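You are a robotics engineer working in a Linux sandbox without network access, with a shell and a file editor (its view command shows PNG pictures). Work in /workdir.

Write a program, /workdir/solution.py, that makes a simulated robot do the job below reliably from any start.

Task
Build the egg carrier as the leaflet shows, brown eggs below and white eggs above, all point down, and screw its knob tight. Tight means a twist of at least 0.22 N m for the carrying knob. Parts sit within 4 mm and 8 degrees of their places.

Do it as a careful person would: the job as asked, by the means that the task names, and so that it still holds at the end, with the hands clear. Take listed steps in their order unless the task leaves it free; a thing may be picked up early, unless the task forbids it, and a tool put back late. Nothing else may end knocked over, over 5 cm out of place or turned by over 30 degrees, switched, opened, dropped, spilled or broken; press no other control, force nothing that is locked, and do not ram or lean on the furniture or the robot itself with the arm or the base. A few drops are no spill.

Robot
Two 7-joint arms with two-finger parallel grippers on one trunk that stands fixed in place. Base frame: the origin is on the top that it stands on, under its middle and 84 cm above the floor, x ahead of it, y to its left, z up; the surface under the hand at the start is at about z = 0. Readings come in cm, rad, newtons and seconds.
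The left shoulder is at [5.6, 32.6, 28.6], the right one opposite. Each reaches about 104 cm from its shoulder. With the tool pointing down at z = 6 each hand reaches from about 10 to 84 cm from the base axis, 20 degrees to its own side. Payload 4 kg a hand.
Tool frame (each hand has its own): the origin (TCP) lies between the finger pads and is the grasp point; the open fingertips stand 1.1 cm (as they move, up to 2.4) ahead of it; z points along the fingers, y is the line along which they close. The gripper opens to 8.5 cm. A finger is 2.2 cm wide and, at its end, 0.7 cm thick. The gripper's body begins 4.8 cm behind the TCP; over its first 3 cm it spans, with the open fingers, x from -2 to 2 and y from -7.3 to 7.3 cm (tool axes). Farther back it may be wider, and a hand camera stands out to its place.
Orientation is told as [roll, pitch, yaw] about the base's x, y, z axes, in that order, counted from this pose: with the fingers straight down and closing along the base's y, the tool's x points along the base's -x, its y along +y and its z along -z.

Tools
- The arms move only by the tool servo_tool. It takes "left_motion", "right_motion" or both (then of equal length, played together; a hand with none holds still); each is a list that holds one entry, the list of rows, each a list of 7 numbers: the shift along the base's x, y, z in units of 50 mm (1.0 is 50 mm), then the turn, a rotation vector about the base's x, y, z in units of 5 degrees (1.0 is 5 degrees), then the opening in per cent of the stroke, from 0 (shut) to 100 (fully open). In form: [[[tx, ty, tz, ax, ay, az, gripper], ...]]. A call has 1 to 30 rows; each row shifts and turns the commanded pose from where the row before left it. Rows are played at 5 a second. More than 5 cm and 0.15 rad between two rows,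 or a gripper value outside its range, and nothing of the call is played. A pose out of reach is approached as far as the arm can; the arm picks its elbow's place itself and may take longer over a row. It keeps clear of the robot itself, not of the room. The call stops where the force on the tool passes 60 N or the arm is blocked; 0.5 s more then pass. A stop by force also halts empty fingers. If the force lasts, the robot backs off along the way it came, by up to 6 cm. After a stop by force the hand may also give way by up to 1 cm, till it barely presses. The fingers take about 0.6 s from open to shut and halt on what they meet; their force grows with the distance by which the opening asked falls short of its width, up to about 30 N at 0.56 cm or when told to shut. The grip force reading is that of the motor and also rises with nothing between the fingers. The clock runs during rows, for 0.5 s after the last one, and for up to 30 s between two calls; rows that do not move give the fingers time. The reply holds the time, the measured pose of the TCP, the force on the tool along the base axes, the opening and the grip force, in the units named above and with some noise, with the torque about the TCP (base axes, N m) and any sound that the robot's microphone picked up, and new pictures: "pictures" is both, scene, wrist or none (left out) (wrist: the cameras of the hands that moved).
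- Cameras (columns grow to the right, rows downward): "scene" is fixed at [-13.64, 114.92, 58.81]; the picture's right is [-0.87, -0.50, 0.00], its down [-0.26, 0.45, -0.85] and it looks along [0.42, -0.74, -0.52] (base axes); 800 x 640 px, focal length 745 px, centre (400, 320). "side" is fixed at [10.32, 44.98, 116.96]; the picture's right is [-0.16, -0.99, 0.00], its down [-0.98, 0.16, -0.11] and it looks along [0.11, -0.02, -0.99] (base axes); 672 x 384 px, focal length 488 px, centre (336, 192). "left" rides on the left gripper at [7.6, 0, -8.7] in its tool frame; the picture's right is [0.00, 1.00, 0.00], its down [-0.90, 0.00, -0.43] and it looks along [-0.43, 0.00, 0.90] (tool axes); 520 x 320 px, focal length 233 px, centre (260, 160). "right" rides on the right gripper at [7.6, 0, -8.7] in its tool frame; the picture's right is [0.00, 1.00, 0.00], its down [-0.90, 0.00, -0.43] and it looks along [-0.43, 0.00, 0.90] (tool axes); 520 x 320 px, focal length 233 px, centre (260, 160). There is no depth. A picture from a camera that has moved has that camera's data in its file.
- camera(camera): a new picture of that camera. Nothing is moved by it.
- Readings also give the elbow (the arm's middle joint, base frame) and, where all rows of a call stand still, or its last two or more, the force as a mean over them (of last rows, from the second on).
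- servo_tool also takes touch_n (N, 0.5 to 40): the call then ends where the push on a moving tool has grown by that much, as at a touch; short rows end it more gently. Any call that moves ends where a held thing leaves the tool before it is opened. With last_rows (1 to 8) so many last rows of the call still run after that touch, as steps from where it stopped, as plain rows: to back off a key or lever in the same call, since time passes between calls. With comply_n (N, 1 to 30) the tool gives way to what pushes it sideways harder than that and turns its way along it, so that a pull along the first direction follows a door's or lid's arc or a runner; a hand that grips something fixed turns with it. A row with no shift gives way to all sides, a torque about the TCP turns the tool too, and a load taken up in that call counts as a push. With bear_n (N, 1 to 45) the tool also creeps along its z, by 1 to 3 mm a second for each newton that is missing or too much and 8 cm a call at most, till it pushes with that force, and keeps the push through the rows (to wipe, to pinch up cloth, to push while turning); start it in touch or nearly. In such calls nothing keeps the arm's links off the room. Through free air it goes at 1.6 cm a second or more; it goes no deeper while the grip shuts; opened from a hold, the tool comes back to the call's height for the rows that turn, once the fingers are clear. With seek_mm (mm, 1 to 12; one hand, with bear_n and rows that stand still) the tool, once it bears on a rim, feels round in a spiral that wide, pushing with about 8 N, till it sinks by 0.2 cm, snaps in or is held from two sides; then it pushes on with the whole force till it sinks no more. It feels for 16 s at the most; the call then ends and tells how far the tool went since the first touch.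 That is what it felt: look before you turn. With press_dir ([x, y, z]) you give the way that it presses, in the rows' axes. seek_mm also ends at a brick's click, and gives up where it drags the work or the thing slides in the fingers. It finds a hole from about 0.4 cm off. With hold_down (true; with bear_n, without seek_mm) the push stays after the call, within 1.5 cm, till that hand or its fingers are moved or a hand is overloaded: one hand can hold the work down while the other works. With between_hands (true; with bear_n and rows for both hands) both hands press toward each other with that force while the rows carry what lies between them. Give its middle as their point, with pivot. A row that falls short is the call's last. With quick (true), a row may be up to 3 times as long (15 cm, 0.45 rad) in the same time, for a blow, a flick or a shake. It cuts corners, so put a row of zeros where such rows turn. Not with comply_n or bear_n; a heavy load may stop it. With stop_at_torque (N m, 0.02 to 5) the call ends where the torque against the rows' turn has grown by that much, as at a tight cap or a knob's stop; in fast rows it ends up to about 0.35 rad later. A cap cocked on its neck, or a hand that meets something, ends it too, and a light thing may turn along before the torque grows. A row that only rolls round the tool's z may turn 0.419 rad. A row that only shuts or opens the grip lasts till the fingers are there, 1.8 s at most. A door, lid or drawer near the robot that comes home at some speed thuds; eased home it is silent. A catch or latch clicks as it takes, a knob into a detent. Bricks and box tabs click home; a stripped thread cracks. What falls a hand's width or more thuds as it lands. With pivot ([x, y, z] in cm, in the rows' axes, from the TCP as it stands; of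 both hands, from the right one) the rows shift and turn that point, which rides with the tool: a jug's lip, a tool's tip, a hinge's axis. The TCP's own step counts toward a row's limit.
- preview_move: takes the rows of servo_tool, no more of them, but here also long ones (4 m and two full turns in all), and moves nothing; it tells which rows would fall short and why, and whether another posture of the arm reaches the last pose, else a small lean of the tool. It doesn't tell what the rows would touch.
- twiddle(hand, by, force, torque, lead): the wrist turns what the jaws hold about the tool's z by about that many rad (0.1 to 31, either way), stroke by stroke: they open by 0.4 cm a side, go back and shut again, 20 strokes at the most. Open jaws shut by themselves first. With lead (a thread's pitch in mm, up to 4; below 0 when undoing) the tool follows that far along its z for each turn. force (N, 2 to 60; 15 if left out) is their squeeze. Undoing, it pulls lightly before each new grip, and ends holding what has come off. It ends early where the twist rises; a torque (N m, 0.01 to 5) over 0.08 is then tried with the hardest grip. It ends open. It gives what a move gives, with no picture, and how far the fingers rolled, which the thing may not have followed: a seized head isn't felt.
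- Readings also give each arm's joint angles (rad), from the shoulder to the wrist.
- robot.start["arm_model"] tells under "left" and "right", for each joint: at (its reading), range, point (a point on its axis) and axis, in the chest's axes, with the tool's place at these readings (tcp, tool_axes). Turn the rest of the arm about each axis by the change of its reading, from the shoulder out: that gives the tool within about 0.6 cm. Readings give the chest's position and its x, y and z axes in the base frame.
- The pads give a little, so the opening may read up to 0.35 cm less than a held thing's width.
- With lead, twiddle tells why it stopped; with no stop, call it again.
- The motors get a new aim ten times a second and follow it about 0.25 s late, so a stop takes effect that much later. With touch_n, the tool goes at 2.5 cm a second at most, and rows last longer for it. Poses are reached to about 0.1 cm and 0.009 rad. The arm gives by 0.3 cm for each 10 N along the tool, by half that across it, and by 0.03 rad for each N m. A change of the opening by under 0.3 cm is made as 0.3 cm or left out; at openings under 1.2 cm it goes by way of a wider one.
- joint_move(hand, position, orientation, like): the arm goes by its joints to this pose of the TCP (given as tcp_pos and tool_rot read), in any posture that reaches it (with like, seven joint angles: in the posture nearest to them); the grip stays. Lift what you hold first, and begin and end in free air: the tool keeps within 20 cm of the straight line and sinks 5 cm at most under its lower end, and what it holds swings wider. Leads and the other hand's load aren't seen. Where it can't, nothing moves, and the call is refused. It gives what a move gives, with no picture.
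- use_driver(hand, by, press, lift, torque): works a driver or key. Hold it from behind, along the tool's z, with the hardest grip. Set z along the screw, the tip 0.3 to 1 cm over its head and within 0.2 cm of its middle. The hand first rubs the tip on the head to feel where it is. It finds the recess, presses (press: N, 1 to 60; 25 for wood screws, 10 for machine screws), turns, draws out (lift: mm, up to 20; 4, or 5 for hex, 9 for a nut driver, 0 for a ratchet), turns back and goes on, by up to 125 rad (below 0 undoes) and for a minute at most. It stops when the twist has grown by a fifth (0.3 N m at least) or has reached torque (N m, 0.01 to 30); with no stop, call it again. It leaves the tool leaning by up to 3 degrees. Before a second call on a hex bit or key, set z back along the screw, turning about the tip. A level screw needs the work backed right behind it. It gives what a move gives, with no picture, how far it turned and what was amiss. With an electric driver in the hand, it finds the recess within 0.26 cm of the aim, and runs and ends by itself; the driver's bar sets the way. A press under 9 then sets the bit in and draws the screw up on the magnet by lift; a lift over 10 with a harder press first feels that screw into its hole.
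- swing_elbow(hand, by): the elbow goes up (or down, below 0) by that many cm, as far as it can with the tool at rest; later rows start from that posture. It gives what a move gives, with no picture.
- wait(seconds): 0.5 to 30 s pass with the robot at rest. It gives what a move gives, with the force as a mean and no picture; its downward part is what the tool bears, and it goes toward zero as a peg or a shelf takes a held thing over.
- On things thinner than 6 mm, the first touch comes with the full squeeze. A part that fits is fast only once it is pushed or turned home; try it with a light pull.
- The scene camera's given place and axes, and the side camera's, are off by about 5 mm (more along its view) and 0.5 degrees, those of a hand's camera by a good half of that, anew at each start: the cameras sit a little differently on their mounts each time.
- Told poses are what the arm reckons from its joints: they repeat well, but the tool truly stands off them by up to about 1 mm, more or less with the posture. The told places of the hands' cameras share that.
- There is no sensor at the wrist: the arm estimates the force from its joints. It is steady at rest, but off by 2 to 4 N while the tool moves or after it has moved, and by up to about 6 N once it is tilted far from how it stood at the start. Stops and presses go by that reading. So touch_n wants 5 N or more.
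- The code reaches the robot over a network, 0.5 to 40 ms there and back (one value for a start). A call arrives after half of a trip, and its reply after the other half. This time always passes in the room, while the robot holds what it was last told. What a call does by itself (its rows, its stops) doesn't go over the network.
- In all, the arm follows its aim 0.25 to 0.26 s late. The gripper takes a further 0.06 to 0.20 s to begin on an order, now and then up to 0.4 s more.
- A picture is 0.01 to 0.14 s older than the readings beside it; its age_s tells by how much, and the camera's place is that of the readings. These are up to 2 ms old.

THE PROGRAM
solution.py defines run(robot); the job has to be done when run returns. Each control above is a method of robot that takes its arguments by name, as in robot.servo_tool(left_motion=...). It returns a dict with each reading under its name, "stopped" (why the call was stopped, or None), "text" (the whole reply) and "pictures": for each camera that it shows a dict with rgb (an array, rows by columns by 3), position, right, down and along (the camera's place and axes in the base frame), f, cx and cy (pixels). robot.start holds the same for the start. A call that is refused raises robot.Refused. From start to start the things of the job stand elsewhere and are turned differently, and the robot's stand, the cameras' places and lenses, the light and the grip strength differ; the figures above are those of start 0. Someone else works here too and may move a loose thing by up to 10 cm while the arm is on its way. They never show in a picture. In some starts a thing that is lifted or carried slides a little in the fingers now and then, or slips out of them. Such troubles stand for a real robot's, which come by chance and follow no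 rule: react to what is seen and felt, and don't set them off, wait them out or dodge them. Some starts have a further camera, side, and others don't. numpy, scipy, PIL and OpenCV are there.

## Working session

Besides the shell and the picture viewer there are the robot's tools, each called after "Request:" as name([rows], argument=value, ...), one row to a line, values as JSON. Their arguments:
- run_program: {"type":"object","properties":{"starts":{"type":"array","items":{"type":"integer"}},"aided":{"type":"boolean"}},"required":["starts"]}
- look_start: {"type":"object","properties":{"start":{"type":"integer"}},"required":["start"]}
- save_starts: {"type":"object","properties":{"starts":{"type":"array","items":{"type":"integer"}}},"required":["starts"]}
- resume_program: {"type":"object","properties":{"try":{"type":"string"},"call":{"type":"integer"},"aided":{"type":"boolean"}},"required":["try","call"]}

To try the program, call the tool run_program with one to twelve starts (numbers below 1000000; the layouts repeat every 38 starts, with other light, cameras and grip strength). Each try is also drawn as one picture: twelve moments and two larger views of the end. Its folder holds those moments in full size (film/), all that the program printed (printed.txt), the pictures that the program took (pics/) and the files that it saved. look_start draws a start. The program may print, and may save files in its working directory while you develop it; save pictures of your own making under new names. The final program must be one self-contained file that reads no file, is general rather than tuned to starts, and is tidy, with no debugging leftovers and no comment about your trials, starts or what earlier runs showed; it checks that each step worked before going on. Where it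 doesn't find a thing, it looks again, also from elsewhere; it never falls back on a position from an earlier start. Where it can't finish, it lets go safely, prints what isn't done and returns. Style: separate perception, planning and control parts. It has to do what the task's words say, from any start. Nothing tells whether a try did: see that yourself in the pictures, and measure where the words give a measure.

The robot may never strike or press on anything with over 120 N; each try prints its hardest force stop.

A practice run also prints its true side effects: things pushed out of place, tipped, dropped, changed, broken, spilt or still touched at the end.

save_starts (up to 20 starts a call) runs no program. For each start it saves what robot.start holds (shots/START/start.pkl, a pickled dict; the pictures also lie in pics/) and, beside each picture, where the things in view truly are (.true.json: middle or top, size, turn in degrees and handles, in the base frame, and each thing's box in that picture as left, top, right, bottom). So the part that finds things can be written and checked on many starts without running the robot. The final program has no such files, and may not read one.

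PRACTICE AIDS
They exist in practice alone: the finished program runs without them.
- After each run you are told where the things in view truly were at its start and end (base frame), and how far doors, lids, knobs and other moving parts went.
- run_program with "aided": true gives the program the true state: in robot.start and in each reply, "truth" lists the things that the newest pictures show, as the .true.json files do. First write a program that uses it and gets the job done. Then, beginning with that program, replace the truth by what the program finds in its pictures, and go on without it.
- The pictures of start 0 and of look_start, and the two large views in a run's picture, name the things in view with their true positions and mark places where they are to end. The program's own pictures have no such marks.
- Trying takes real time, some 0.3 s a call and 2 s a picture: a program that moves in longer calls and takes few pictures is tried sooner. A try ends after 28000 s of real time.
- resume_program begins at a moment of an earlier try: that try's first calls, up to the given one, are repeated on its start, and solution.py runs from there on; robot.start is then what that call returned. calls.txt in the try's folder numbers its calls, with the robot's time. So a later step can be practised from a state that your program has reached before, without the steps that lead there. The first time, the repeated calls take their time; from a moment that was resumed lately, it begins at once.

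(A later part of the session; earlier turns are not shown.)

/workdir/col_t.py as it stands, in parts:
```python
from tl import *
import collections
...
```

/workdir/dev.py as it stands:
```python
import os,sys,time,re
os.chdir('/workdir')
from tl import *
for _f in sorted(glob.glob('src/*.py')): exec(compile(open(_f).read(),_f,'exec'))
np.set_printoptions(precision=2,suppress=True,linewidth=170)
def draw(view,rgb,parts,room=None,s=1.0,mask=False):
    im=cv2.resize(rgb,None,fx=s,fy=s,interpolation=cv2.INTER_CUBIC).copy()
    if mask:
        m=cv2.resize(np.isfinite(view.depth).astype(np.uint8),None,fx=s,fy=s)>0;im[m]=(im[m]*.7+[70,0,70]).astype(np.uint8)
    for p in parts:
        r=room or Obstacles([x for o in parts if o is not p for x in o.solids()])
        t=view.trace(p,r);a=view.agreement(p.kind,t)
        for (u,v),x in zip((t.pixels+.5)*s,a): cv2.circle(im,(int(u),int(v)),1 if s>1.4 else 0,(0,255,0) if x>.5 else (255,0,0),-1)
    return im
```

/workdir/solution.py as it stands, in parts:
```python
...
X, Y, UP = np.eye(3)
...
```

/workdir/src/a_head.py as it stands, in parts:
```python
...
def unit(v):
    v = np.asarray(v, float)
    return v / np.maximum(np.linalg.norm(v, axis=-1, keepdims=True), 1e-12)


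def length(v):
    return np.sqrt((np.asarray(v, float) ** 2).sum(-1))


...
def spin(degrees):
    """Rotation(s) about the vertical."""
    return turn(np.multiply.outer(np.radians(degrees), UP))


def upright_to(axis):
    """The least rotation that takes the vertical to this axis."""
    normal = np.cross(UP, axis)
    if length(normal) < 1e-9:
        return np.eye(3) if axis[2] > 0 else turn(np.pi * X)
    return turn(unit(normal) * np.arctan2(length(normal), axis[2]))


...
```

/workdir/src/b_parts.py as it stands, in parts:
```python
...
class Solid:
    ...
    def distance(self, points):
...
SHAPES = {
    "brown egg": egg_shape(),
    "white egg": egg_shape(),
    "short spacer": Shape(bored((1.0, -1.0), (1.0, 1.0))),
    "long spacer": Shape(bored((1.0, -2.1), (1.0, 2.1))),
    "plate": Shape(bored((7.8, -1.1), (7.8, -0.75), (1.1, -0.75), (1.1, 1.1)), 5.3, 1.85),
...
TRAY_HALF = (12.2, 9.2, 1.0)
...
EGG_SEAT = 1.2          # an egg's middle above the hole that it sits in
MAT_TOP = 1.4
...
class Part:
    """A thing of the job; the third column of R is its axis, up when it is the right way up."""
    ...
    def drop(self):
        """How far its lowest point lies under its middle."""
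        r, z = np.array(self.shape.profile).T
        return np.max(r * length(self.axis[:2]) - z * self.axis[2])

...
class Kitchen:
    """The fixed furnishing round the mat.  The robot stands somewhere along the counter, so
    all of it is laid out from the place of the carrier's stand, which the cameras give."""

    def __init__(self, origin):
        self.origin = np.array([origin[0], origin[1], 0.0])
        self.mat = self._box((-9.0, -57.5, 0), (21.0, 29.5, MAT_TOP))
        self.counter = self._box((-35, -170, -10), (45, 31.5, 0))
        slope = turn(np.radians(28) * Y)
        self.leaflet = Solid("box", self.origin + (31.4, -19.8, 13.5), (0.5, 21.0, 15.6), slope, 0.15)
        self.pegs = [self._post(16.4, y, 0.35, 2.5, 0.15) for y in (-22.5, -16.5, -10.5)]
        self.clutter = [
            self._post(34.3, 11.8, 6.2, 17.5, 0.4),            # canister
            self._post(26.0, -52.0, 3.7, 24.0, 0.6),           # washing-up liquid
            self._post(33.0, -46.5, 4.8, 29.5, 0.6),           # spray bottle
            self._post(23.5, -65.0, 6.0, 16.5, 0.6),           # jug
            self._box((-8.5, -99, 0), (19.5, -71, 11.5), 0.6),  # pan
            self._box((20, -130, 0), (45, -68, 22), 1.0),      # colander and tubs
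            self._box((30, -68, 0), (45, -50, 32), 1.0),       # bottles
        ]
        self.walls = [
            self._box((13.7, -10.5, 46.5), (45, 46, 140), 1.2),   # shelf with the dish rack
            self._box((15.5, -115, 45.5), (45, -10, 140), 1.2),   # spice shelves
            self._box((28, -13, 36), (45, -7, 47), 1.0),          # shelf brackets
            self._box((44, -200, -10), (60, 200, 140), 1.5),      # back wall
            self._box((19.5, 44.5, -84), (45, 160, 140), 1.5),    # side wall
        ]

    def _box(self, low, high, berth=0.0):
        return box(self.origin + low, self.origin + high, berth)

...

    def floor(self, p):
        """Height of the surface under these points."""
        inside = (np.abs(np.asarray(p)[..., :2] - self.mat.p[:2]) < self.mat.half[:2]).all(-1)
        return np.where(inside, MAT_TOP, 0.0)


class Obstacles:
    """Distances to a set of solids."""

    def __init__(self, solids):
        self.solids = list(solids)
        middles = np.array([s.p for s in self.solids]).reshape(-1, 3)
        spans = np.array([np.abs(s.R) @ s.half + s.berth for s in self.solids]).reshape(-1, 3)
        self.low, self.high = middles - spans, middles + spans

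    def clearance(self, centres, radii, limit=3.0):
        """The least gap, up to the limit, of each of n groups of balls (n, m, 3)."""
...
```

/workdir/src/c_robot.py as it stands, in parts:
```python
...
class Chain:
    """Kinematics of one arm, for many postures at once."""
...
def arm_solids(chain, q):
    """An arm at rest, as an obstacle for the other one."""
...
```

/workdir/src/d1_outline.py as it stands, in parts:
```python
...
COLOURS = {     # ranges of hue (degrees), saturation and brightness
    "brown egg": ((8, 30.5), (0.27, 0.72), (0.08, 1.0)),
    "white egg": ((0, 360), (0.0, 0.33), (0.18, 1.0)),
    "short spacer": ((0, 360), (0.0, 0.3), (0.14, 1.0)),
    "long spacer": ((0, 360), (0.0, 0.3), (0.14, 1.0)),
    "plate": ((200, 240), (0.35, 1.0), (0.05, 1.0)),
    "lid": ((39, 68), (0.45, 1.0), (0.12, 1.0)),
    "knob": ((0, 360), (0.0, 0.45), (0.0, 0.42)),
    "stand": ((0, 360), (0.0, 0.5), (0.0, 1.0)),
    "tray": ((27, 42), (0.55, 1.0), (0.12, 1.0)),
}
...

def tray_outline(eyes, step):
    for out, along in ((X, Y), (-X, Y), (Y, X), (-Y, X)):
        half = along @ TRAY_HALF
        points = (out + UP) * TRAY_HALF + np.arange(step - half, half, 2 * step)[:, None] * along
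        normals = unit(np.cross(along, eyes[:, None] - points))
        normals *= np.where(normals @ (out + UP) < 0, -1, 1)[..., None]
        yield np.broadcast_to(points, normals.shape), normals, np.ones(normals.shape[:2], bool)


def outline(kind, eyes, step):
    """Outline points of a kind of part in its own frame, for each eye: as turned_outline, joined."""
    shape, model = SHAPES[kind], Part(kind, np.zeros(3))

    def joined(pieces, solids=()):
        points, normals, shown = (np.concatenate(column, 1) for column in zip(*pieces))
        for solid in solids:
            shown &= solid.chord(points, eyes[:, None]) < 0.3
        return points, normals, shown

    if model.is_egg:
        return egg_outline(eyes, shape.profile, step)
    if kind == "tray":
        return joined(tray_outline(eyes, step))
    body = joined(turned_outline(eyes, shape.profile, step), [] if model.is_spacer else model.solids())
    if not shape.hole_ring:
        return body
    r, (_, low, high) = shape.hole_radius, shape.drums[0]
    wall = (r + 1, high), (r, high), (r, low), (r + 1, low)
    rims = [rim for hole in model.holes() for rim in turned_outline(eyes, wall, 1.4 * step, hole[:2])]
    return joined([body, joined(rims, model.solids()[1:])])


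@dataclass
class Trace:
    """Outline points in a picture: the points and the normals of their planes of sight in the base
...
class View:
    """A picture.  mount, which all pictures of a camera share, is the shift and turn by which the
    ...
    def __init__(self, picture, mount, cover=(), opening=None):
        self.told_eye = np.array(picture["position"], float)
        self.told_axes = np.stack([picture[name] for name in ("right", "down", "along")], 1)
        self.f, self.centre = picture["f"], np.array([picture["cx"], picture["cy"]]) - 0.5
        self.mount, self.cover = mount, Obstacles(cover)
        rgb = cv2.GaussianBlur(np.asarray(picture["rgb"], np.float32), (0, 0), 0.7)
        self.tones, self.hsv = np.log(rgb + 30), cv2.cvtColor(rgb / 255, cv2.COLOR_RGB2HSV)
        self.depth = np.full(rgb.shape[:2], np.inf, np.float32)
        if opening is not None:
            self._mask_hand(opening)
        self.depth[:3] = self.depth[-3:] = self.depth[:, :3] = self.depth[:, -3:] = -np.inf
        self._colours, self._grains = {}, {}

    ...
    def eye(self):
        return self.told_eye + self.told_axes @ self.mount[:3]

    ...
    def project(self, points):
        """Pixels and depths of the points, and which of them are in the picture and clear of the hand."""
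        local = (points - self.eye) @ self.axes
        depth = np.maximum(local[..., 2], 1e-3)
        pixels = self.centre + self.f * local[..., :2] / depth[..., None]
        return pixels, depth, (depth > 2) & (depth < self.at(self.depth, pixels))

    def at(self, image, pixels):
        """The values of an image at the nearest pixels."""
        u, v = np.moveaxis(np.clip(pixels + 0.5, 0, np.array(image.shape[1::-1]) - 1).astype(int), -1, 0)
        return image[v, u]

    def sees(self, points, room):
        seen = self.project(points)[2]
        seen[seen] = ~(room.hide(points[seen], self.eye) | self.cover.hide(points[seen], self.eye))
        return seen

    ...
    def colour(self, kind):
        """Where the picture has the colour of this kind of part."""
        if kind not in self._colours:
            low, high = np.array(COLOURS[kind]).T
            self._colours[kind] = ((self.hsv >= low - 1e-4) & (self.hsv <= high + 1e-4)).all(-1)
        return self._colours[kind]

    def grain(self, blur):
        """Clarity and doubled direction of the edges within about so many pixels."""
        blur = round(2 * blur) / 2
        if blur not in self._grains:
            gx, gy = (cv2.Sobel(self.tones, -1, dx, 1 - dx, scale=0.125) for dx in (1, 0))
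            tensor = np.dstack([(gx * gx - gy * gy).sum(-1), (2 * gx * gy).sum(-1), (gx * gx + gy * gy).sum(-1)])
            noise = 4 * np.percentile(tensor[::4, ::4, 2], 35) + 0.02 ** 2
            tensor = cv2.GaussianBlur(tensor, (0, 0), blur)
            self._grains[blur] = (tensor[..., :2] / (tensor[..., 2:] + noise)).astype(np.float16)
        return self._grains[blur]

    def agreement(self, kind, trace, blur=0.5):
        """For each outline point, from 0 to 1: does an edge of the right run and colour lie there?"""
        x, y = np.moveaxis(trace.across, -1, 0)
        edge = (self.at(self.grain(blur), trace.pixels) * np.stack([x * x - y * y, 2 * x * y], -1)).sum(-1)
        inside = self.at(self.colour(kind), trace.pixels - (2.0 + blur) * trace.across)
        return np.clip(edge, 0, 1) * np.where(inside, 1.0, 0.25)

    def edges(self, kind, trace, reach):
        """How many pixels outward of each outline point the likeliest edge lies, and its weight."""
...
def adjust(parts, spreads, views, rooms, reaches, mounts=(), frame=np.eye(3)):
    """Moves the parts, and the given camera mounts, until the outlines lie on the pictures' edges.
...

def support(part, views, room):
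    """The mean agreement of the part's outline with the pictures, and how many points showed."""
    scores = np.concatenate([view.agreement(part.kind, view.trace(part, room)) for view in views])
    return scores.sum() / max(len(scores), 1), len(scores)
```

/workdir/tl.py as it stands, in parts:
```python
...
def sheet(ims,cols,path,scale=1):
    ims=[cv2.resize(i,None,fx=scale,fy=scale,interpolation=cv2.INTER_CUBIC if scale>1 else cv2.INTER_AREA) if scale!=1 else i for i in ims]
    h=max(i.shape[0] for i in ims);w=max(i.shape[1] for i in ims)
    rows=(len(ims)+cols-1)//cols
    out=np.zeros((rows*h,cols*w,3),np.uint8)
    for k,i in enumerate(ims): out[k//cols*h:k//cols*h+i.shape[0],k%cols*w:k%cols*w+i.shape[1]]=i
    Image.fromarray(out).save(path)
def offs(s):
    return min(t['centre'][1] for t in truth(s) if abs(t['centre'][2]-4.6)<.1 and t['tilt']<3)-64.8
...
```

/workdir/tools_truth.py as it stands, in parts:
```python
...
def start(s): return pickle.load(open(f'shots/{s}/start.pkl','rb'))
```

View /workdir/view/a.png

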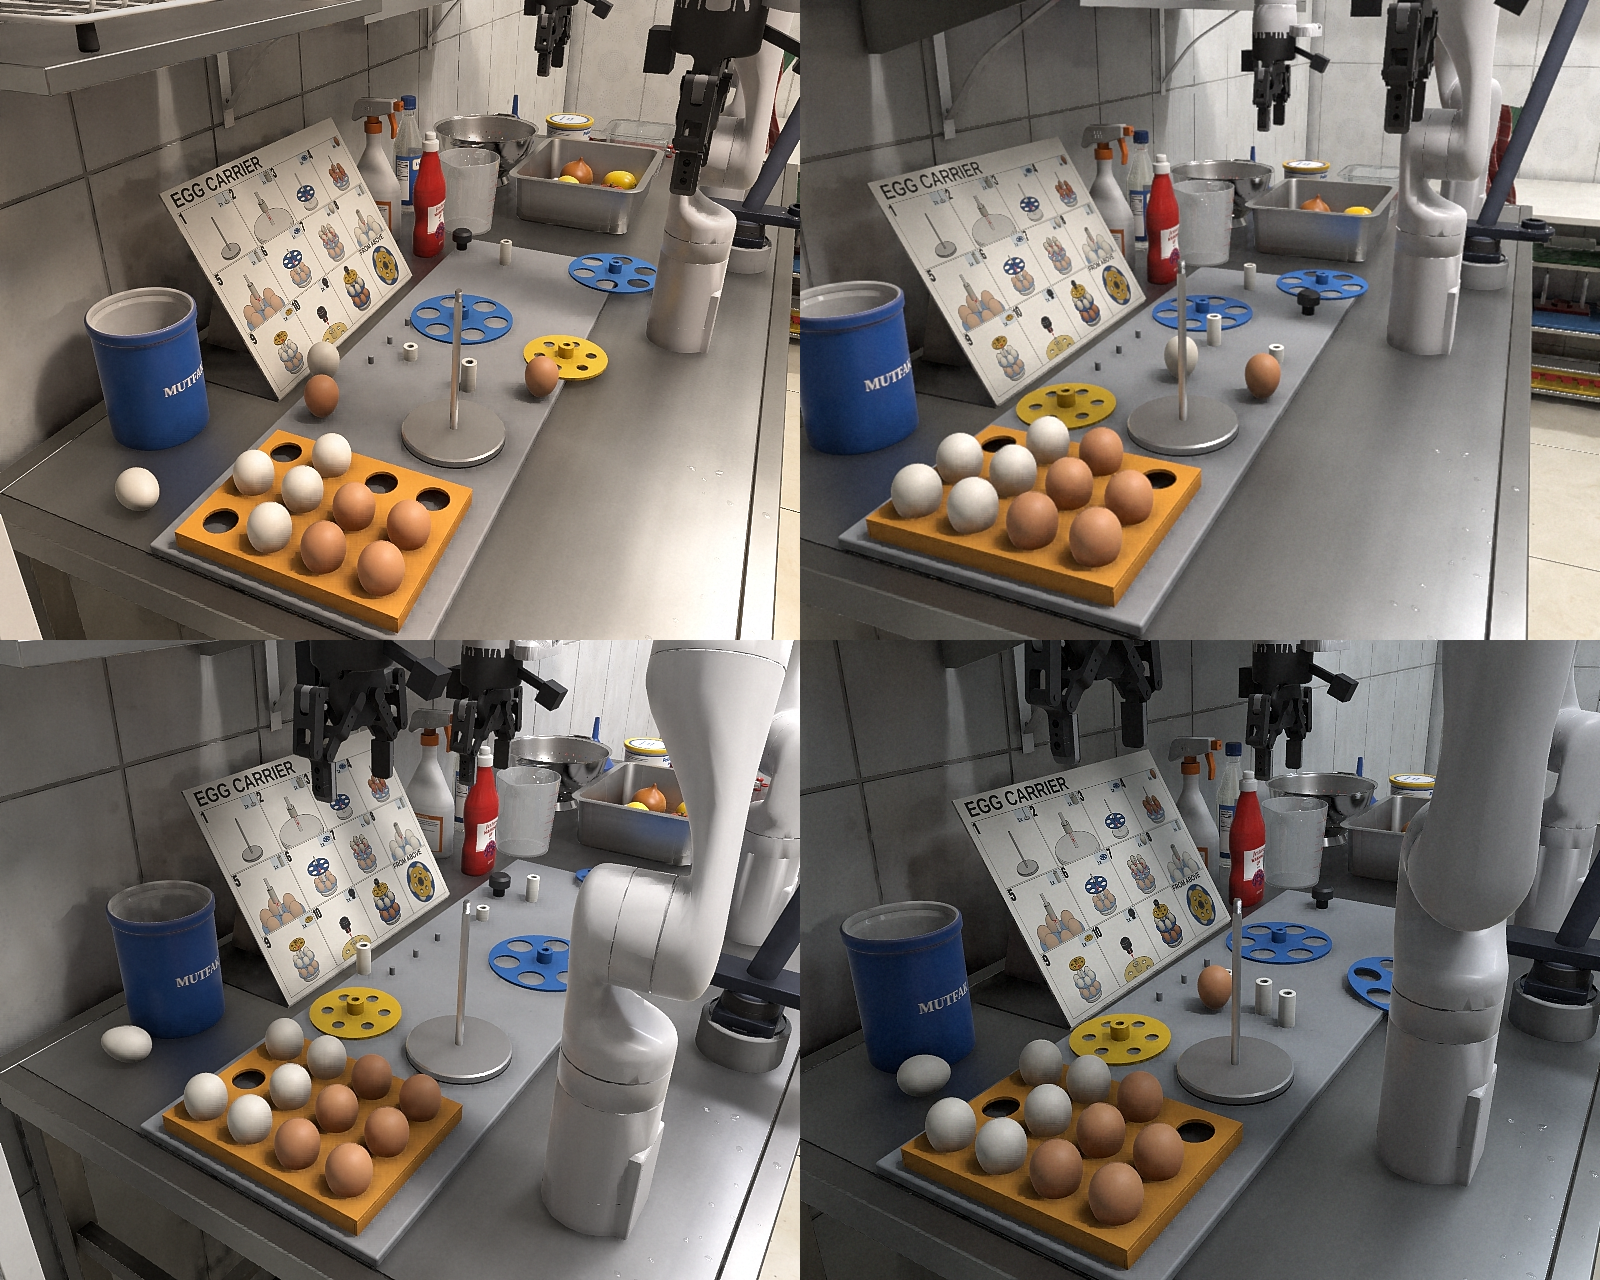

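```bash
cd /workdir && python - <<'E'
s=open('src/b_parts.py').read()
s=s.replace('''    all of it is laid out from the place of the carrier's stand, which the cameras give."""

    def __init__(self, origin):
        self.origin = np.array([origin[0], origin[1], 0.0])
''','''    all of it is laid out from the place of the egg tray, which the cameras give."""

    def __init__(self, tray):
        self.origin = tray.p * (1, 1, 0) - (6.0, 19.3, 0)
''')
i=s.index('    def floor(self, p):');j=s.index('class Obstacles')
s=s[:i].rstrip()+'\n\n\n'+s[j:]
s+='''

class World:
    """What is known of the scene: the fixtures, the loose parts and the parts built in."""

    def __init__(self, tray):
        self.tray, self.kitchen, self.stand = tray, Kitchen(tray), None
        self.loose, self.built = [], []

    def parts(self):
        return [part for part in (self.tray, self.stand, *self.built, *self.loose) if part]

    def solids(self, without=()):
        return self.kitchen.solids() + [s for part in self.parts() if part not in without for s in part.solids()]

    def room(self, *without):
        return Obstacles(self.solids(without))

    def floor(self, points):
        """Height of the surface that would bear a thing at these points."""
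        height = np.zeros(np.shape(points)[:-1])
        for base in [self.kitchen.mat] + [part.solids()[0] for part in (self.tray, self.stand) if part]:
            level = np.asarray(points) * (1, 1, 0) + base.p[2] * UP
            height = np.where(base.distance(level) < 0, np.maximum(height, base.p[2] + base.half[2]), height)
        return height

    def holes(self):
        """The holes in which an egg can sit."""
        return np.vstack([part.holes() for part in (self.tray, *self.built) if part.kind in ("tray", "plate")])

    def spots(self, pitch):
        """Points on the counter and the mat round the job that the furnishing leaves free."""
        x, y = np.meshgrid(np.arange(-28, 38, pitch), np.arange(-68, 32, pitch))
        points = self.kitchen.origin + np.stack([x.ravel(), y.ravel(), 0 * x.ravel()], 1)
        points[:, 2] = self.floor(points)
        furnishing = Obstacles(self.kitchen.clutter + [self.kitchen.leaflet] + self.kitchen.behind_leaflet)
        return points[furnishing.clearance(points[:, None] + UP, np.zeros(1)) > 0]
'''
s=s.replace('''        self.pegs = [''','''        self.behind_leaflet = [self._box((25.5, -41, 0), (45, 1, 3))]
        self.pegs = [''')
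open('src/b_parts.py','w').write(s)
E
cat > src/d2_find.py <<'E'
# =============================================================================
# Perception: finding and measuring the parts
# =============================================================================

FREE_SPREAD = np.array([0.8, 0.8, 0.3, 0.3, 0.3, 0.3])
RESTING_SPREAD = np.array([0.6, 0.6, 0.02, 0.003, 0.003, 0.3])
FAR_REACHES, NEAR_REACHES = (0.9, 0.6, 0.4, 0.25, 0.15), (0.3, 0.15, 0.1)


def resting_turns(kind):
    """The orientations in which a kind of part may rest, as finely as the search needs them."""
    if kind in ("tray", "stand"):
        return [np.eye(3)]
    if SHAPES[kind].hole_ring:
        return list(spin(np.arange(0, 60, 12)))
    lying = spin(np.arange(0, 360 if kind == "knob" else 180, 22.5 if kind == "long spacer" else 30)) @ upright_to(X)
    return [np.eye(3), *lying] + [upright_to(-UP)] * (kind == "knob")


def likely_places(kind, views, room, spots, tolerance, count):
    """The parts, resting on some of the spots, whose outlines the views show best within the tolerance."""
    shape = SHAPES[kind]
    size = min(shape.radius, shape.half_height)
    middles = spots + (2 * size if kind in ("tray", "stand") else size) * UP
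    seen = np.array([view.sees(middles, room) for view in views])
    hinted = np.array([view.hints(kind, middles, size) for view in views])
    keep = (seen & hinted).sum(0) > 0.5 * seen.sum(0)
    spots, seen, turns = spots[keep], seen[:, keep], resting_turns(kind)
    centres = np.array([spots + Part(kind, UP, R).drop() * UP for R in turns])
    total, points = np.zeros((2, len(turns), len(spots)))
    for view, rows in zip(views, seen):
        for k, R in enumerate(turns if rows.any() else ()):
            trace = view.traces(kind, centres[k, rows], R, 0.7 + 0.12 * shape.radius)
            blur = np.clip(tolerance * np.median(trace.scale), 1, 8)
            total[k, rows] += (view.agreement(kind, trace, blur) * trace.shown).sum(1)
            points[k, rows] += trace.shown.sum(1)
    score, found = total / (points + 10), []
    while len(found) < count and score.size and score.max() > 0.25:
        k, best = np.unravel_index(np.argmax(score), score.shape)
        found.append(Part(kind, centres[k, best], turns[k]))
        score[:, length(spots - spots[best]) < 0.7 * shape.radius + 0.5] = 0
    return found


def fit(part, spread, views, room, reaches):
    return adjust([part], [spread], views, [room], reaches)[0][0]


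def misfit(part, views, room):
    """From 0 to 1: how far the edges in the pictures lie off the part's outline."""
    traces = [(view, trace) for view in views for trace in [view.trace(part, room)] if len(trace.points)]
    if not traces:
        return 1.0
    miss, weight = np.hstack([view.edges(part.kind, trace, 2.5) for view, trace in traces])
    return 1 - np.mean(weight / (1 + (miss / 0.8) ** 2))


def settled(part, world):
    """The part in the resting pose next to its own, and how far it may be off that; None if none is near."""
    floor, axis = world.floor(part.p), part.axis
    if part.is_egg:
        seats = world.holes() + EGG_SEAT * UP
        seat = seats[np.argmin(length(seats - part.p))]
        if length(seat - part.p) < 1.0:
            spread = np.array([0.15, 0.15, 0.1, 0.3, 0.3, 0.3])
            return (Part(part.kind, seat), spread * (1, 1, 1, 0.05, 0.05, 1)) if part.lean < 10 else (part, spread)
    if part.lean < 10 or part.lean > 170:
        axis = UP * np.sign(axis[2])
    elif not part.is_egg:
        if abs(part.lean - 90) > 12:
            return None
        axis = unit(axis * (1, 1, 0))
    rested = Part(part.kind, part.p.copy(), upright_to(axis) @ upright_to(part.axis).T @ part.R)
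    rested.p[2] = floor + rested.drop()
    rolls = part.is_egg and abs(axis[2]) < 1
    return rested, np.array([0.6, 0.6, 0.08, 0.2, 0.2, 0.2]) if rolls else RESTING_SPREAD


def measure(part, views, room, world, reaches=FAR_REACHES):
    """The pose, near the given one, that fits the views best; a resting pose if it fits as well as any."""
    free = fit(part, FREE_SPREAD, views, room, reaches)
    if part.is_egg and free.lean > 25:
        reversed_egg = Part(part.kind, free.p + 0.4 * free.axis, free.R @ upright_to(-UP))
        ends = free, fit(reversed_egg, FREE_SPREAD, views, room, NEAR_REACHES)
        free = min(ends, key=lambda egg: misfit(egg, views, room))
    rest = settled(free, world)
    if rest is None:
        return free
    rested = fit(*rest, views, room, NEAR_REACHES)
    return rested if misfit(rested, views, room) < misfit(free, views, room) + 0.05 else free


def overlap(a, b):
    """How deep two parts reach into each other."""
    balls = a.balls()
    return -Obstacles(b.solids()).clearance(balls[None, :, :3], balls[:, 3])[0]


def detect(wanted, views, world, spots, least=0.55):
    """Finds parts in the views and adds them to the world; wanted tells how many of each kind."""
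    wanted, added = dict(wanted), []
    for group in (("plate", "lid"), ("brown egg", "white egg"), ("knob", "long spacer", "short spacer")):
        room, rated = world.room(), []
        free = spots[room.clearance(spots[:, None] + 1.3 * UP, np.zeros(1)) > 0.5]
        for kind in (kind for kind in group if wanted.get(kind)):
            places = free
            if kind.endswith("egg"):
                places = np.vstack([free, world.holes() + (EGG_SEAT - SHAPES[kind].half_height) * UP])
            for guess in likely_places(kind, views, room, places, 0.45 if SHAPES[kind].hole_ring else 0.25, wanted[kind] + 3):
                part = measure(guess, views, room, world)
                rated.append((support(part, views, room), part))
        for _, part in sorted(rated, key=lambda item: -item[0]):
            apart = all(overlap(part, other) < 0.5 for other in world.loose + world.built)
            if wanted[part.kind] and apart and support(part, views, world.room()) > least:
                wanted[part.kind] -= 1
                world.loose.append(part)
                added.append(part)
    return added


def find_tray(view):
    """The egg tray in a picture of the whole counter, or None."""
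    x, y = np.meshgrid(np.arange(10, 60, 1.0), np.arange(-90, 130, 1.0))
    spots, room = np.stack([x.ravel(), y.ravel(), np.full(x.size, MAT_TOP)], 1), Obstacles([])
    level = RESTING_SPREAD * (3, 3, 1, 1, 1, 0.01)
    trays = [fit(tray, level, [view], room, FAR_REACHES) for tray in likely_places("tray", [view], room, spots, 0.5, 3)]
    return max(trays, key=lambda tray: support(tray, [view], room), default=None)
E
python - <<'E'
s=open('/workdir/src/d1_outline.py').read()
s=s.replace('''    def grain(self, blur):
        """Clarity and doubled direction of the edges within about so many pixels."""''','''    def grain(self, blur):
        """The edges within about so many pixels: their doubled direction (two layers) and their clarity."""''')
s=s.replace("(tensor[..., :2] / (tensor[..., 2:] + noise))","(tensor / (tensor[..., 2:] + noise))")
s=s.replace("self.at(self.grain(blur), trace.pixels) * np.stack","self.at(self.grain(blur), trace.pixels)[..., :2] * np.stack")
s=s.replace('''    def agreement(self''','''    def hints(self, kind, points, size):
        """At which of the points the picture has both edges and the kind's colour within the size."""
        pixels, depth, clear = self.project(points)
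        blur = np.clip(round(0.5 * size * self.f / np.median(depth[clear] if clear.any() else depth)), 2, 16)
        coloured = cv2.GaussianBlur(self.colour(kind).astype(np.float32), (0, 0), 2 * blur)
        return (self.at(coloured, pixels) > 0.3) & (self.at(self.grain(blur), pixels)[..., 2] > 0.4)

    def agreement(self''')
i=s.index('def support(')
s=s[:i]+'''def support(part, views, room):
    """From 0 to 1: how well the pictures bear out the part's outline.  Little of it in sight counts as poor."""
    scores = np.concatenate([view.agreement(part.kind, view.trace(part, room)) for view in views])
    return scores.sum() / (len(scores) + 4)
'''
open('/workdir/src/d1_outline.py','w').write(s)
E
cat > t2.py <<'E'
from dev import *
for s in range(39):
    st=start(s);t=time.time()
    ch={k:Chain(st['arm_model'][k],np.array(st['chest position'])) for k in ('left','right')}
    cover=[x for k in ch for x in arm_solids(ch[k],np.array(st[k+'_joint angles']))]
    v=View(st['pictures']['scene'],np.zeros(6),cover)
    tr=find_tray(v);print(s,tr.p-[33,70.8+offs(s),2.4],round(support(tr,[v],Obstacles([])),2),round(time.time()-t,2),end=' | ' if s%2==0 else '\n')
E
python t2.py
```

```text
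0 [-0.8  -0.89  0.  ] 0.64 0.2 | 1 [0.   1.11 0.  ] 0.66 0.17
2 [-0.02  0.74  0.  ] 0.61 0.17 | 3 [-1.15  0.39  0.  ] 0.66 0.16
4 [-0.88 -0.68 -0.  ] 0.39 0.17 | 5 [0.9  0.49 0.  ] 0.73 0.17Traceback (most recent call last):
  File "/workdir/t2.py", line 7, in <module>
    tr=find_tray(v);print(s,tr.p-[33,70.8+offs(s),2.4],round(support(tr,[v],Obstacles([])),2),round(time.time()-t,2),end=' | ' if s%2==0 else '\n')
                            ^^^^
AttributeError: 'NoneType' object has no attribute 'p'
```

```bash
cd /workdir && python - <<'E'
s=open('/workdir/src/d2_find.py').read()
s=s.replace('''    size = min(shape.radius, shape.half_height)
    middles = spots + (2 * size if kind in ("tray", "stand") else size) * UP
''','''    size = shape.radius * (1.0 if shape.radius < 3 else 0.4)
    middles = spots + (2 * shape.half_height if kind in ("tray", "stand") else min(size, shape.half_height)) * UP
''')
open('/workdir/src/d2_find.py','w').write(s)
s=open('/workdir/src/d1_outline.py').read()
s=s.replace("(self.at(coloured, pixels) > 0.3)","(self.at(coloured, pixels) > 0.22)")
open('/workdir/src/d1_outline.py','w').write(s)
E
python t2.py
```

```text
0 [-1.92 -0.89  0.  ] 0.56 0.3 | 1 [-1.16  1.1   0.  ] 0.57 0.25
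2 [-0.02  0.74  0.  ] 0.61 0.34 | 3 [-1.15  0.39  0.  ] 0.66 0.28
4 [-0.88 -0.68 -0.  ] 0.39 0.27 | 5 [-4.4   0.48  0.  ] 0.49 0.28
6 [ 0.69 -2.    0.  ] 0.46 0.27 | Traceback (most recent call last):
  File "/workdir/t2.py", line 7, in <module>
    tr=find_tray(v);print(s,tr.p-[33,70.8+offs(s),2.4],round(support(tr,[v],Obstacles([])),2),round(time.time()-t,2),end=' | ' if s%2==0 else '\n')
                            ^^^^
AttributeError: 'NoneType' object has no attribute 'p'
```

```bash
cd /workdir && cat > t3.py <<'E'
from dev import *
ims=[]
for s in (0,5,6,7,8,4):
    st=start(s);v=View(st['pictures']['scene'],np.zeros(6));rgb=st['pictures']['scene']['rgb'].copy()
    rgb[v.colour('tray')]=(rgb[v.colour('tray')]*.5+[0,0,120]).astype(np.uint8)
    tr=Part('tray',np.array([33,70.8+offs(s),2.4]))
    ims.append(draw(v,rgb,[tr],s=1.5)[360:,:800])
sheet(ims,2,'view/a.png',.9)
E
python t3.py
```

```text
(no output)
```

View /workdir/view/a.png

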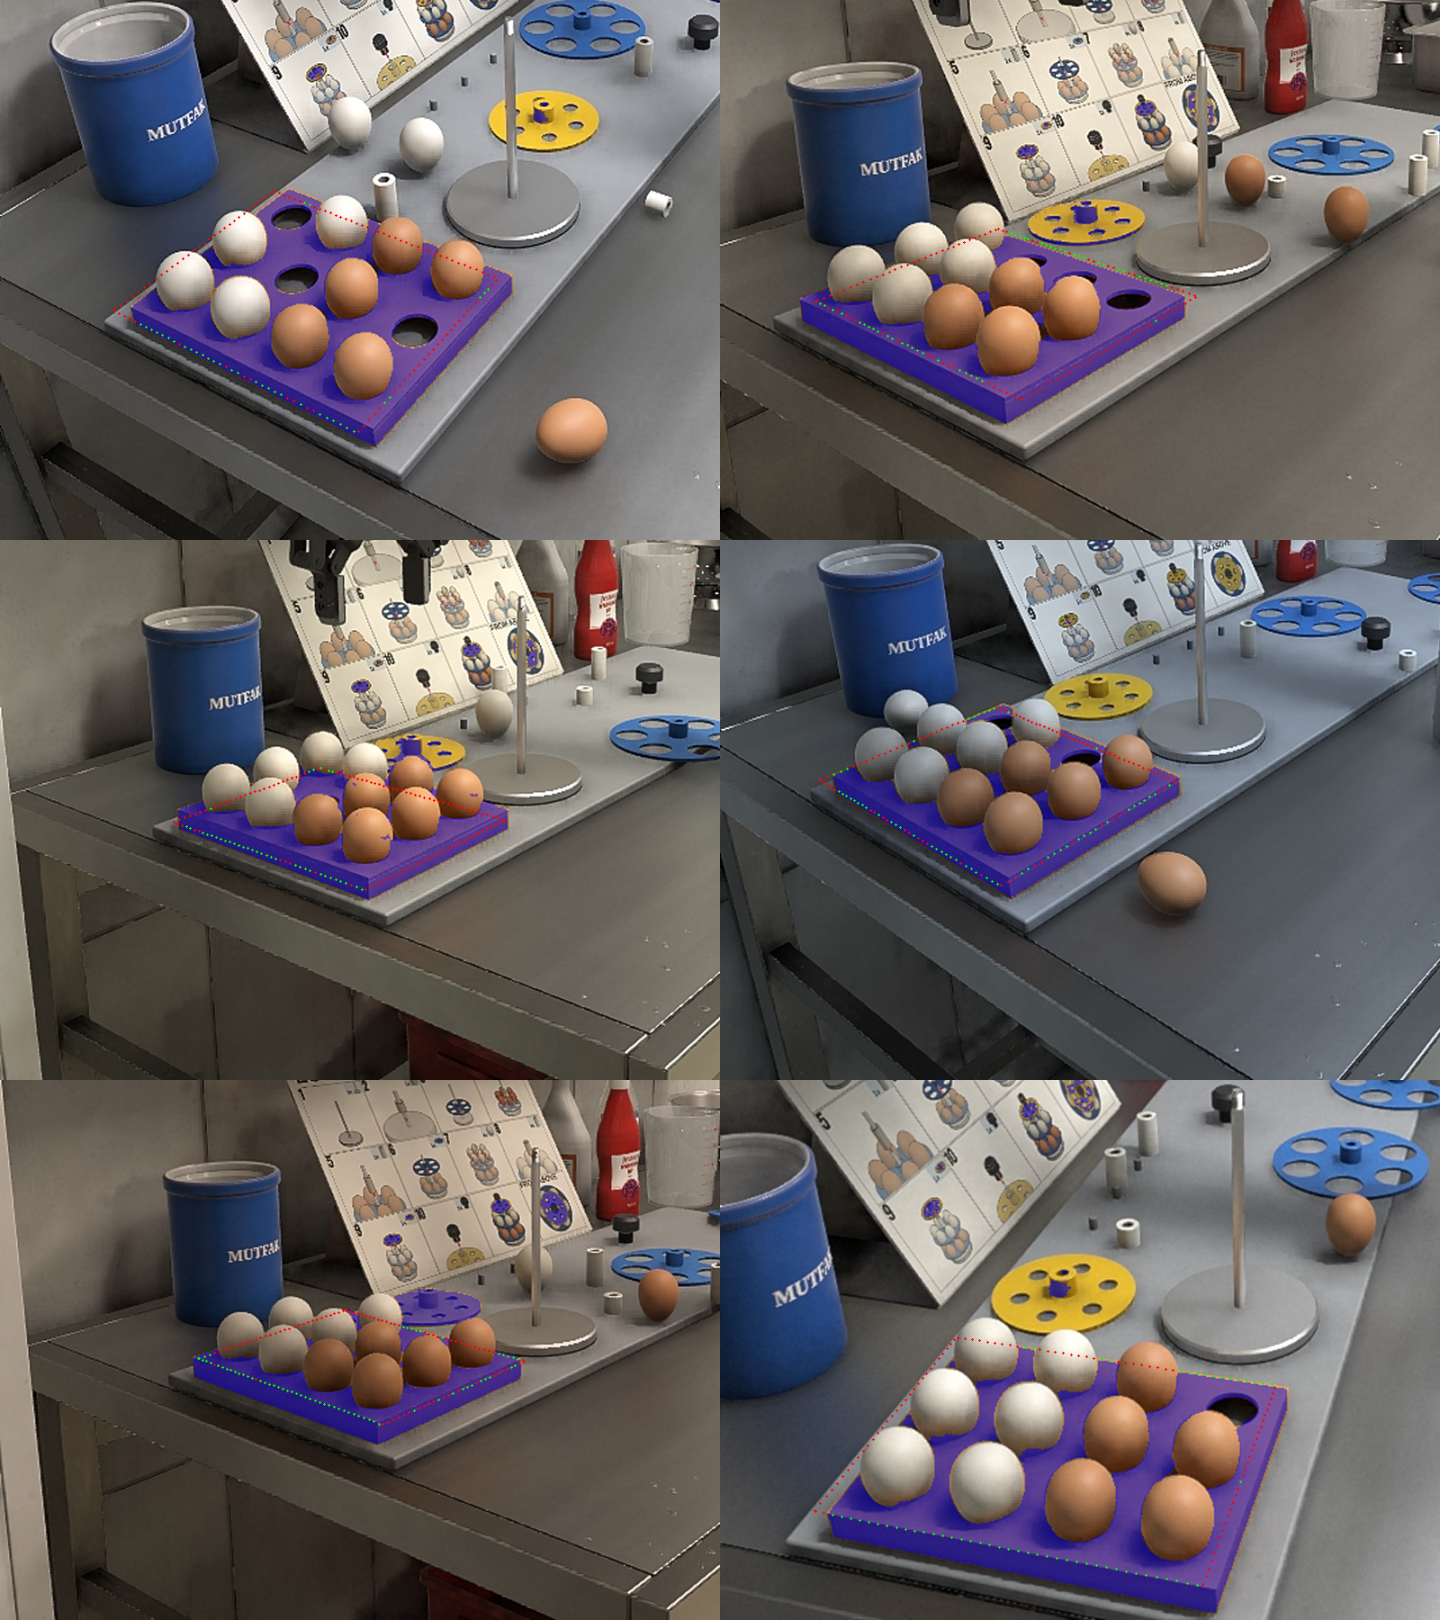

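```bash
cd /workdir && python - <<'E'
s=open('/workdir/src/d1_outline.py').read()
i=s.index('def tray_outline');j=s.index('def outline(kind')
s=s[:i]+'''def tray_outline(eyes, step):
    for out, along in ((X, Y), (-X, Y), (Y, X), (-Y, X)):
        half, facing = along @ TRAY_HALF, (eyes - out * TRAY_HALF) @ out > 0
        for edge, shown in ((out + UP, ~facing), (out - UP, facing)):
            points = edge * TRAY_HALF + np.arange(step - half, half, 1.5 * step)[:, None] * along
            normals = unit(np.cross(along, eyes[:, None] - points))
            normals *= np.where(normals @ edge < 0, -1, 1)[..., None]
            yield np.broadcast_to(points, normals.shape), normals, np.tile(shown[:, None], len(points))


'''+s[j:]
s=s.replace('''        self.tones, self.hsv = np.log(rgb + 30), cv2.cvtColor(rgb / 255, cv2.COLOR_RGB2HSV)
''','''        self.tones, self.hsv = np.log(rgb + 30), cv2.cvtColor(white_balanced(rgb), cv2.COLOR_RGB2HSV)
''')
s=s.replace('''@dataclass
class Trace''','''def white_balanced(rgb):
    """The picture from 0 to 1, with the colour cast of its greyish areas taken out."""
    sample = rgb[::4, ::4].reshape(-1, 3)
    bright = sample.max(1)
    grey = sample[(sample.min(1) > 0.68 * bright) & (bright > 45) & (bright < 240)]
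    cast = np.median(grey / grey.mean(1, keepdims=True), 0) if len(grey) > 100 else 1.0
    return np.clip(rgb / (255 * cast), 0, 1).astype(np.float32)


@dataclass
class Trace''')
s=s.replace('''    "lid": ((39, 68)''','''    "lid": ((41, 68)''').replace('"tray": ((27, 42)','"tray": ((28, 41)')
open('/workdir/src/d1_outline.py','w').write(s)
s=open('/workdir/src/d2_find.py').read()
s=s.replace('''    hinted = np.array([view.hints(kind, middles, size) for view in views])
''','''    hinted = kind == "tray" or np.array([view.hints(kind, middles, size) for view in views])
''')
open('/workdir/src/d2_find.py','w').write(s)
E
python t2.py; sed -i 's/cv2.GaussianBlur(c\[.rgb.\].astype(np.float32)\/255,(0,0),.8)/white_balanced(cv2.GaussianBlur(c["rgb"].astype(np.float32),(0,0),.8))/; s/from tl import/from dev import/; s/+\[0,0,.8\] if/+[0,0,.8] if/' col_t.py; python col_t.py | head -28
```

```text
0 [-0.76 -0.93 -0.  ] 0.66 0.24 | 1 [ 0.08 19.52 -0.  ] 0.67 0.19
2 [ 1.07 -0.67 -0.  ] 0.51 0.18 | 3 [0.22 0.37 0.  ] 0.65 0.24
4 [-0.81 -0.03 -0.01] 0.65 0.21 | 5 [0.99 0.48 0.01] 0.73 0.21
6 [ 1.53 -2.04  0.  ] 0.57 0.21 | 7 [ 0.42 -1.1  -0.01] 0.67 0.21
8 [ 0.74 -0.07  0.  ] 0.62 0.21 | 9 [ 0.2  -0.38 -0.01] 0.6 0.2
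10 [ 1.14 -1.19 -0.  ] 0.46 0.22 | 11 [ 0.15 -0.28  0.  ] 0.75 0.18
12 [ 1.78 -2.85  0.  ] 0.62 0.19 | 13 [-0.69 17.62  0.  ] 0.63 0.21
14 [ 2.04 -1.29  0.  ] 0.73 0.18 | 15 [ 1.07 17.15 -0.  ] 0.62 0.21
16 [-2.19 18.47 -0.  ] 0.55 0.19 | 17 [1.1  0.39 0.  ] 0.57 0.19
18 [-0.97  0.37 -0.  ] 0.54 0.22 | 19 [-0.03 -0.61 -0.  ] 0.47 0.21
20 [ 3.21 19.02 -0.  ] 0.51 0.24 | 21 [ 0.46 18.46 -0.  ] 0.68 0.24
22 [ 0.45 -0.3  -0.  ] 0.66 0.2 | 23 [ 0.29 -1.39 -0.  ] 0.5 0.21
24 [ 1.92 17.59  0.  ] 0.58 0.2 | 25 [ 0.79 -0.92  0.  ] 0.61 0.21
26 [-0.89  1.43 -0.01] 0.56 0.24 | 27 [0.51 0.23 0.  ] 0.68 0.22
28 [ 1.68 18.39 -0.  ] 0.65 0.21 | 29 [ 0.21  0.5  -0.  ] 0.61 0.2
30 [-1.88 19.68  0.  ] 0.68 0.32 | 31 [ 0.1  17.83 -0.  ] 0.71 0.31
32 [ 1.41 17.39 -0.  ] 0.62 0.21 | 33 [-1.06 19.15 -0.  ] 0.73 0.27
34 [-0.84 19.26  0.  ] 0.66 0.2 | 35 [ 0.26  0.06 -0.01] 0.67 0.2
36 [ 1.03 -1.12  0.01] 0.68 0.26 | 37 [-0.02 -1.01 -0.  ] 0.48 0.3
38 [-0.62  1.08 -0.  ] 0.55 0.22 | short spacer 83
[[  5.96  34.33  55.67 213.47 219.31]
 [  0.01   0.01   0.03   0.09   0.14]
 [  0.2    0.29   0.5    0.77   0.9 ]]
egg plate 151
[[ 24.91 215.15 216.4  221.13 259.18]
 [  0.02   0.05   0.61   0.67   0.69]
 [  0.33   0.46   0.64   0.77   0.89]]
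brown egg 427
[[21.82 22.49 24.05 25.33 26.33]
 [ 0.35  0.4   0.46  0.53  0.59]
 [ 0.34  0.46  0.68  0.87  0.97]]
long spacer 82
[[ 18.64  33.55  54.18 205.52 218.04]
 [  0.     0.01   0.03   0.08   0.11]
 [  0.21   0.36   0.59   0.87   0.96]]
white egg 342
[[ 22.82  28.43  36.76  49.58 178.08]
 [  0.01   0.02   0.06   0.14   0.22]
 [  0.4    0.47   0.72   0.95   1.  ]]
tray 74
[[30.47 31.57 33.2  34.2  35.43]
 [ 0.62  0.65  0.69  0.72  0.74]
 [ 0.48  0.57  0.73  0.89  0.97]]
mat 68
[[206.78 209.33 218.68 225.17 227.72]
 [  0.03   0.04   0.06   0.08   0.09]
 [  0.29   0.38   0.59   0.7    0.74]]
```

```bash
cd /workdir && python - <<'E'
s=open('/workdir/src/d2_find.py').read()
i=s.index('def find_tray')
s=s[:i]+'''def find_tray(view):
    """The egg tray, which is the largest orange thing in a picture of the counter, or None."""
    orange = cv2.morphologyEx(view.colour("tray").astype(np.uint8), cv2.MORPH_OPEN, np.ones((5, 5), np.uint8))
    if orange.sum() < 500:
        return None
    ray = view.axes @ [*(np.median(np.argwhere(orange), 0)[::-1] - view.centre) / view.f, 1]
    middle = view.eye + ray * (MAT_TOP + TRAY_HALF[2] - view.eye[2]) / ray[2]
    x, y = np.meshgrid(*[np.arange(-11, 11, 0.7)] * 2)
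    spots, room = middle + np.stack([x.ravel(), y.ravel(), np.full(x.size, -TRAY_HALF[2])], 1), Obstacles([])
    level = RESTING_SPREAD * (3, 3, 1, 1, 1, 0.01)
    trays = [fit(tray, level, [view], room, FAR_REACHES) for tray in likely_places("tray", [view], room, spots, 0.5, 2)]
    return max(trays, key=lambda tray: support(tray, [view], room), default=None)
'''
open('/workdir/src/d2_find.py','w').write(s)
s=open('/workdir/src/d1_outline.py').read()
s=s.replace('"brown egg": ((8, 30.5)','"brown egg": ((8, 29)').replace('"tray": ((28, 41)','"tray": ((28.5, 40)').replace('"lid": ((41, 68)','"lid": ((40, 68)')
open('/workdir/src/d1_outline.py','w').write(s)
E
python t2.py
```

```text
0 [-0.76 -2.16 -0.01] 0.55 0.2 | 1 [ 0.09 -0.54  0.  ] 0.55 0.16
2 [ 0.05 -0.66  0.  ] 0.54 0.15 | 3 [-0.44 -1.08  0.01] 0.61 0.15
4 [-0.81 -0.03 -0.01] 0.65 0.14 | 5 [0.99 0.49 0.01] 0.73 0.14
6 [ 1.53 -2.04 -0.  ] 0.56 0.13 | 7 [ 0.42 -1.1  -0.01] 0.67 0.14
8 [ 0.74 -0.07  0.  ] 0.62 0.13 | 9 [ 0.2  -0.39 -0.01] 0.6 0.16
10 [ 1.14 -1.19 -0.  ] 0.47 0.15 | 11 [ 0.15 -0.28  0.  ] 0.75 0.15
12 [ 1.78 -2.85  0.  ] 0.62 0.14 | 13 [ 0.4  -2.76  0.01] 0.58 0.15
14 [ 2.04 -1.28  0.  ] 0.73 0.14 | 15 [ 2.45 -2.56  0.  ] 0.47 0.14
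16 [-0.76 -1.18 -0.  ] 0.46 0.14 | 17 [1.1  0.39 0.  ] 0.57 0.15
18 [-0.96  0.37 -0.  ] 0.54 0.14 | 19 [-0.23 -0.61  0.  ] 0.49 0.14
20 [ 0.89 -1.34 -0.  ] 0.49 0.13 | 21 [ 0.49  0.   -0.  ] 0.65 0.14
22 [ 0.45 -0.3  -0.  ] 0.66 0.13 | 23 [ 0.8  -1.39  0.  ] 0.48 0.14
24 [ 0.15 -2.89  0.  ] 0.48 0.14 | 25 [ 0.8  -0.93  0.  ] 0.61 0.14
26 [-0.89  1.42 -0.01] 0.57 0.13 | 27 [0.5  0.23 0.  ] 0.68 0.13
28 [ 0.17 -1.51 -0.  ] 0.49 0.15 | 29 [ 0.2   0.51 -0.  ] 0.61 0.14
30 [-0.72  1.24 -0.  ] 0.48 0.14 | 31 [-0.63 -2.64  0.  ] 0.5 0.15
32 [ 1.19 -2.93  0.  ] 0.5 0.14 | 33 [-0.34  0.75 -0.01] 0.68 0.15
34 [-0.09  0.76 -0.  ] 0.53 0.14 | 35 [ 0.26  0.06 -0.01] 0.68 0.14
36 [ 2.13 -3.99  0.  ] 0.5 0.14 | 37 [-0.03 -1.01 -0.  ] 0.48 0.14
38 [-0.61  1.09 -0.  ] 0.55 0.14 | 
```

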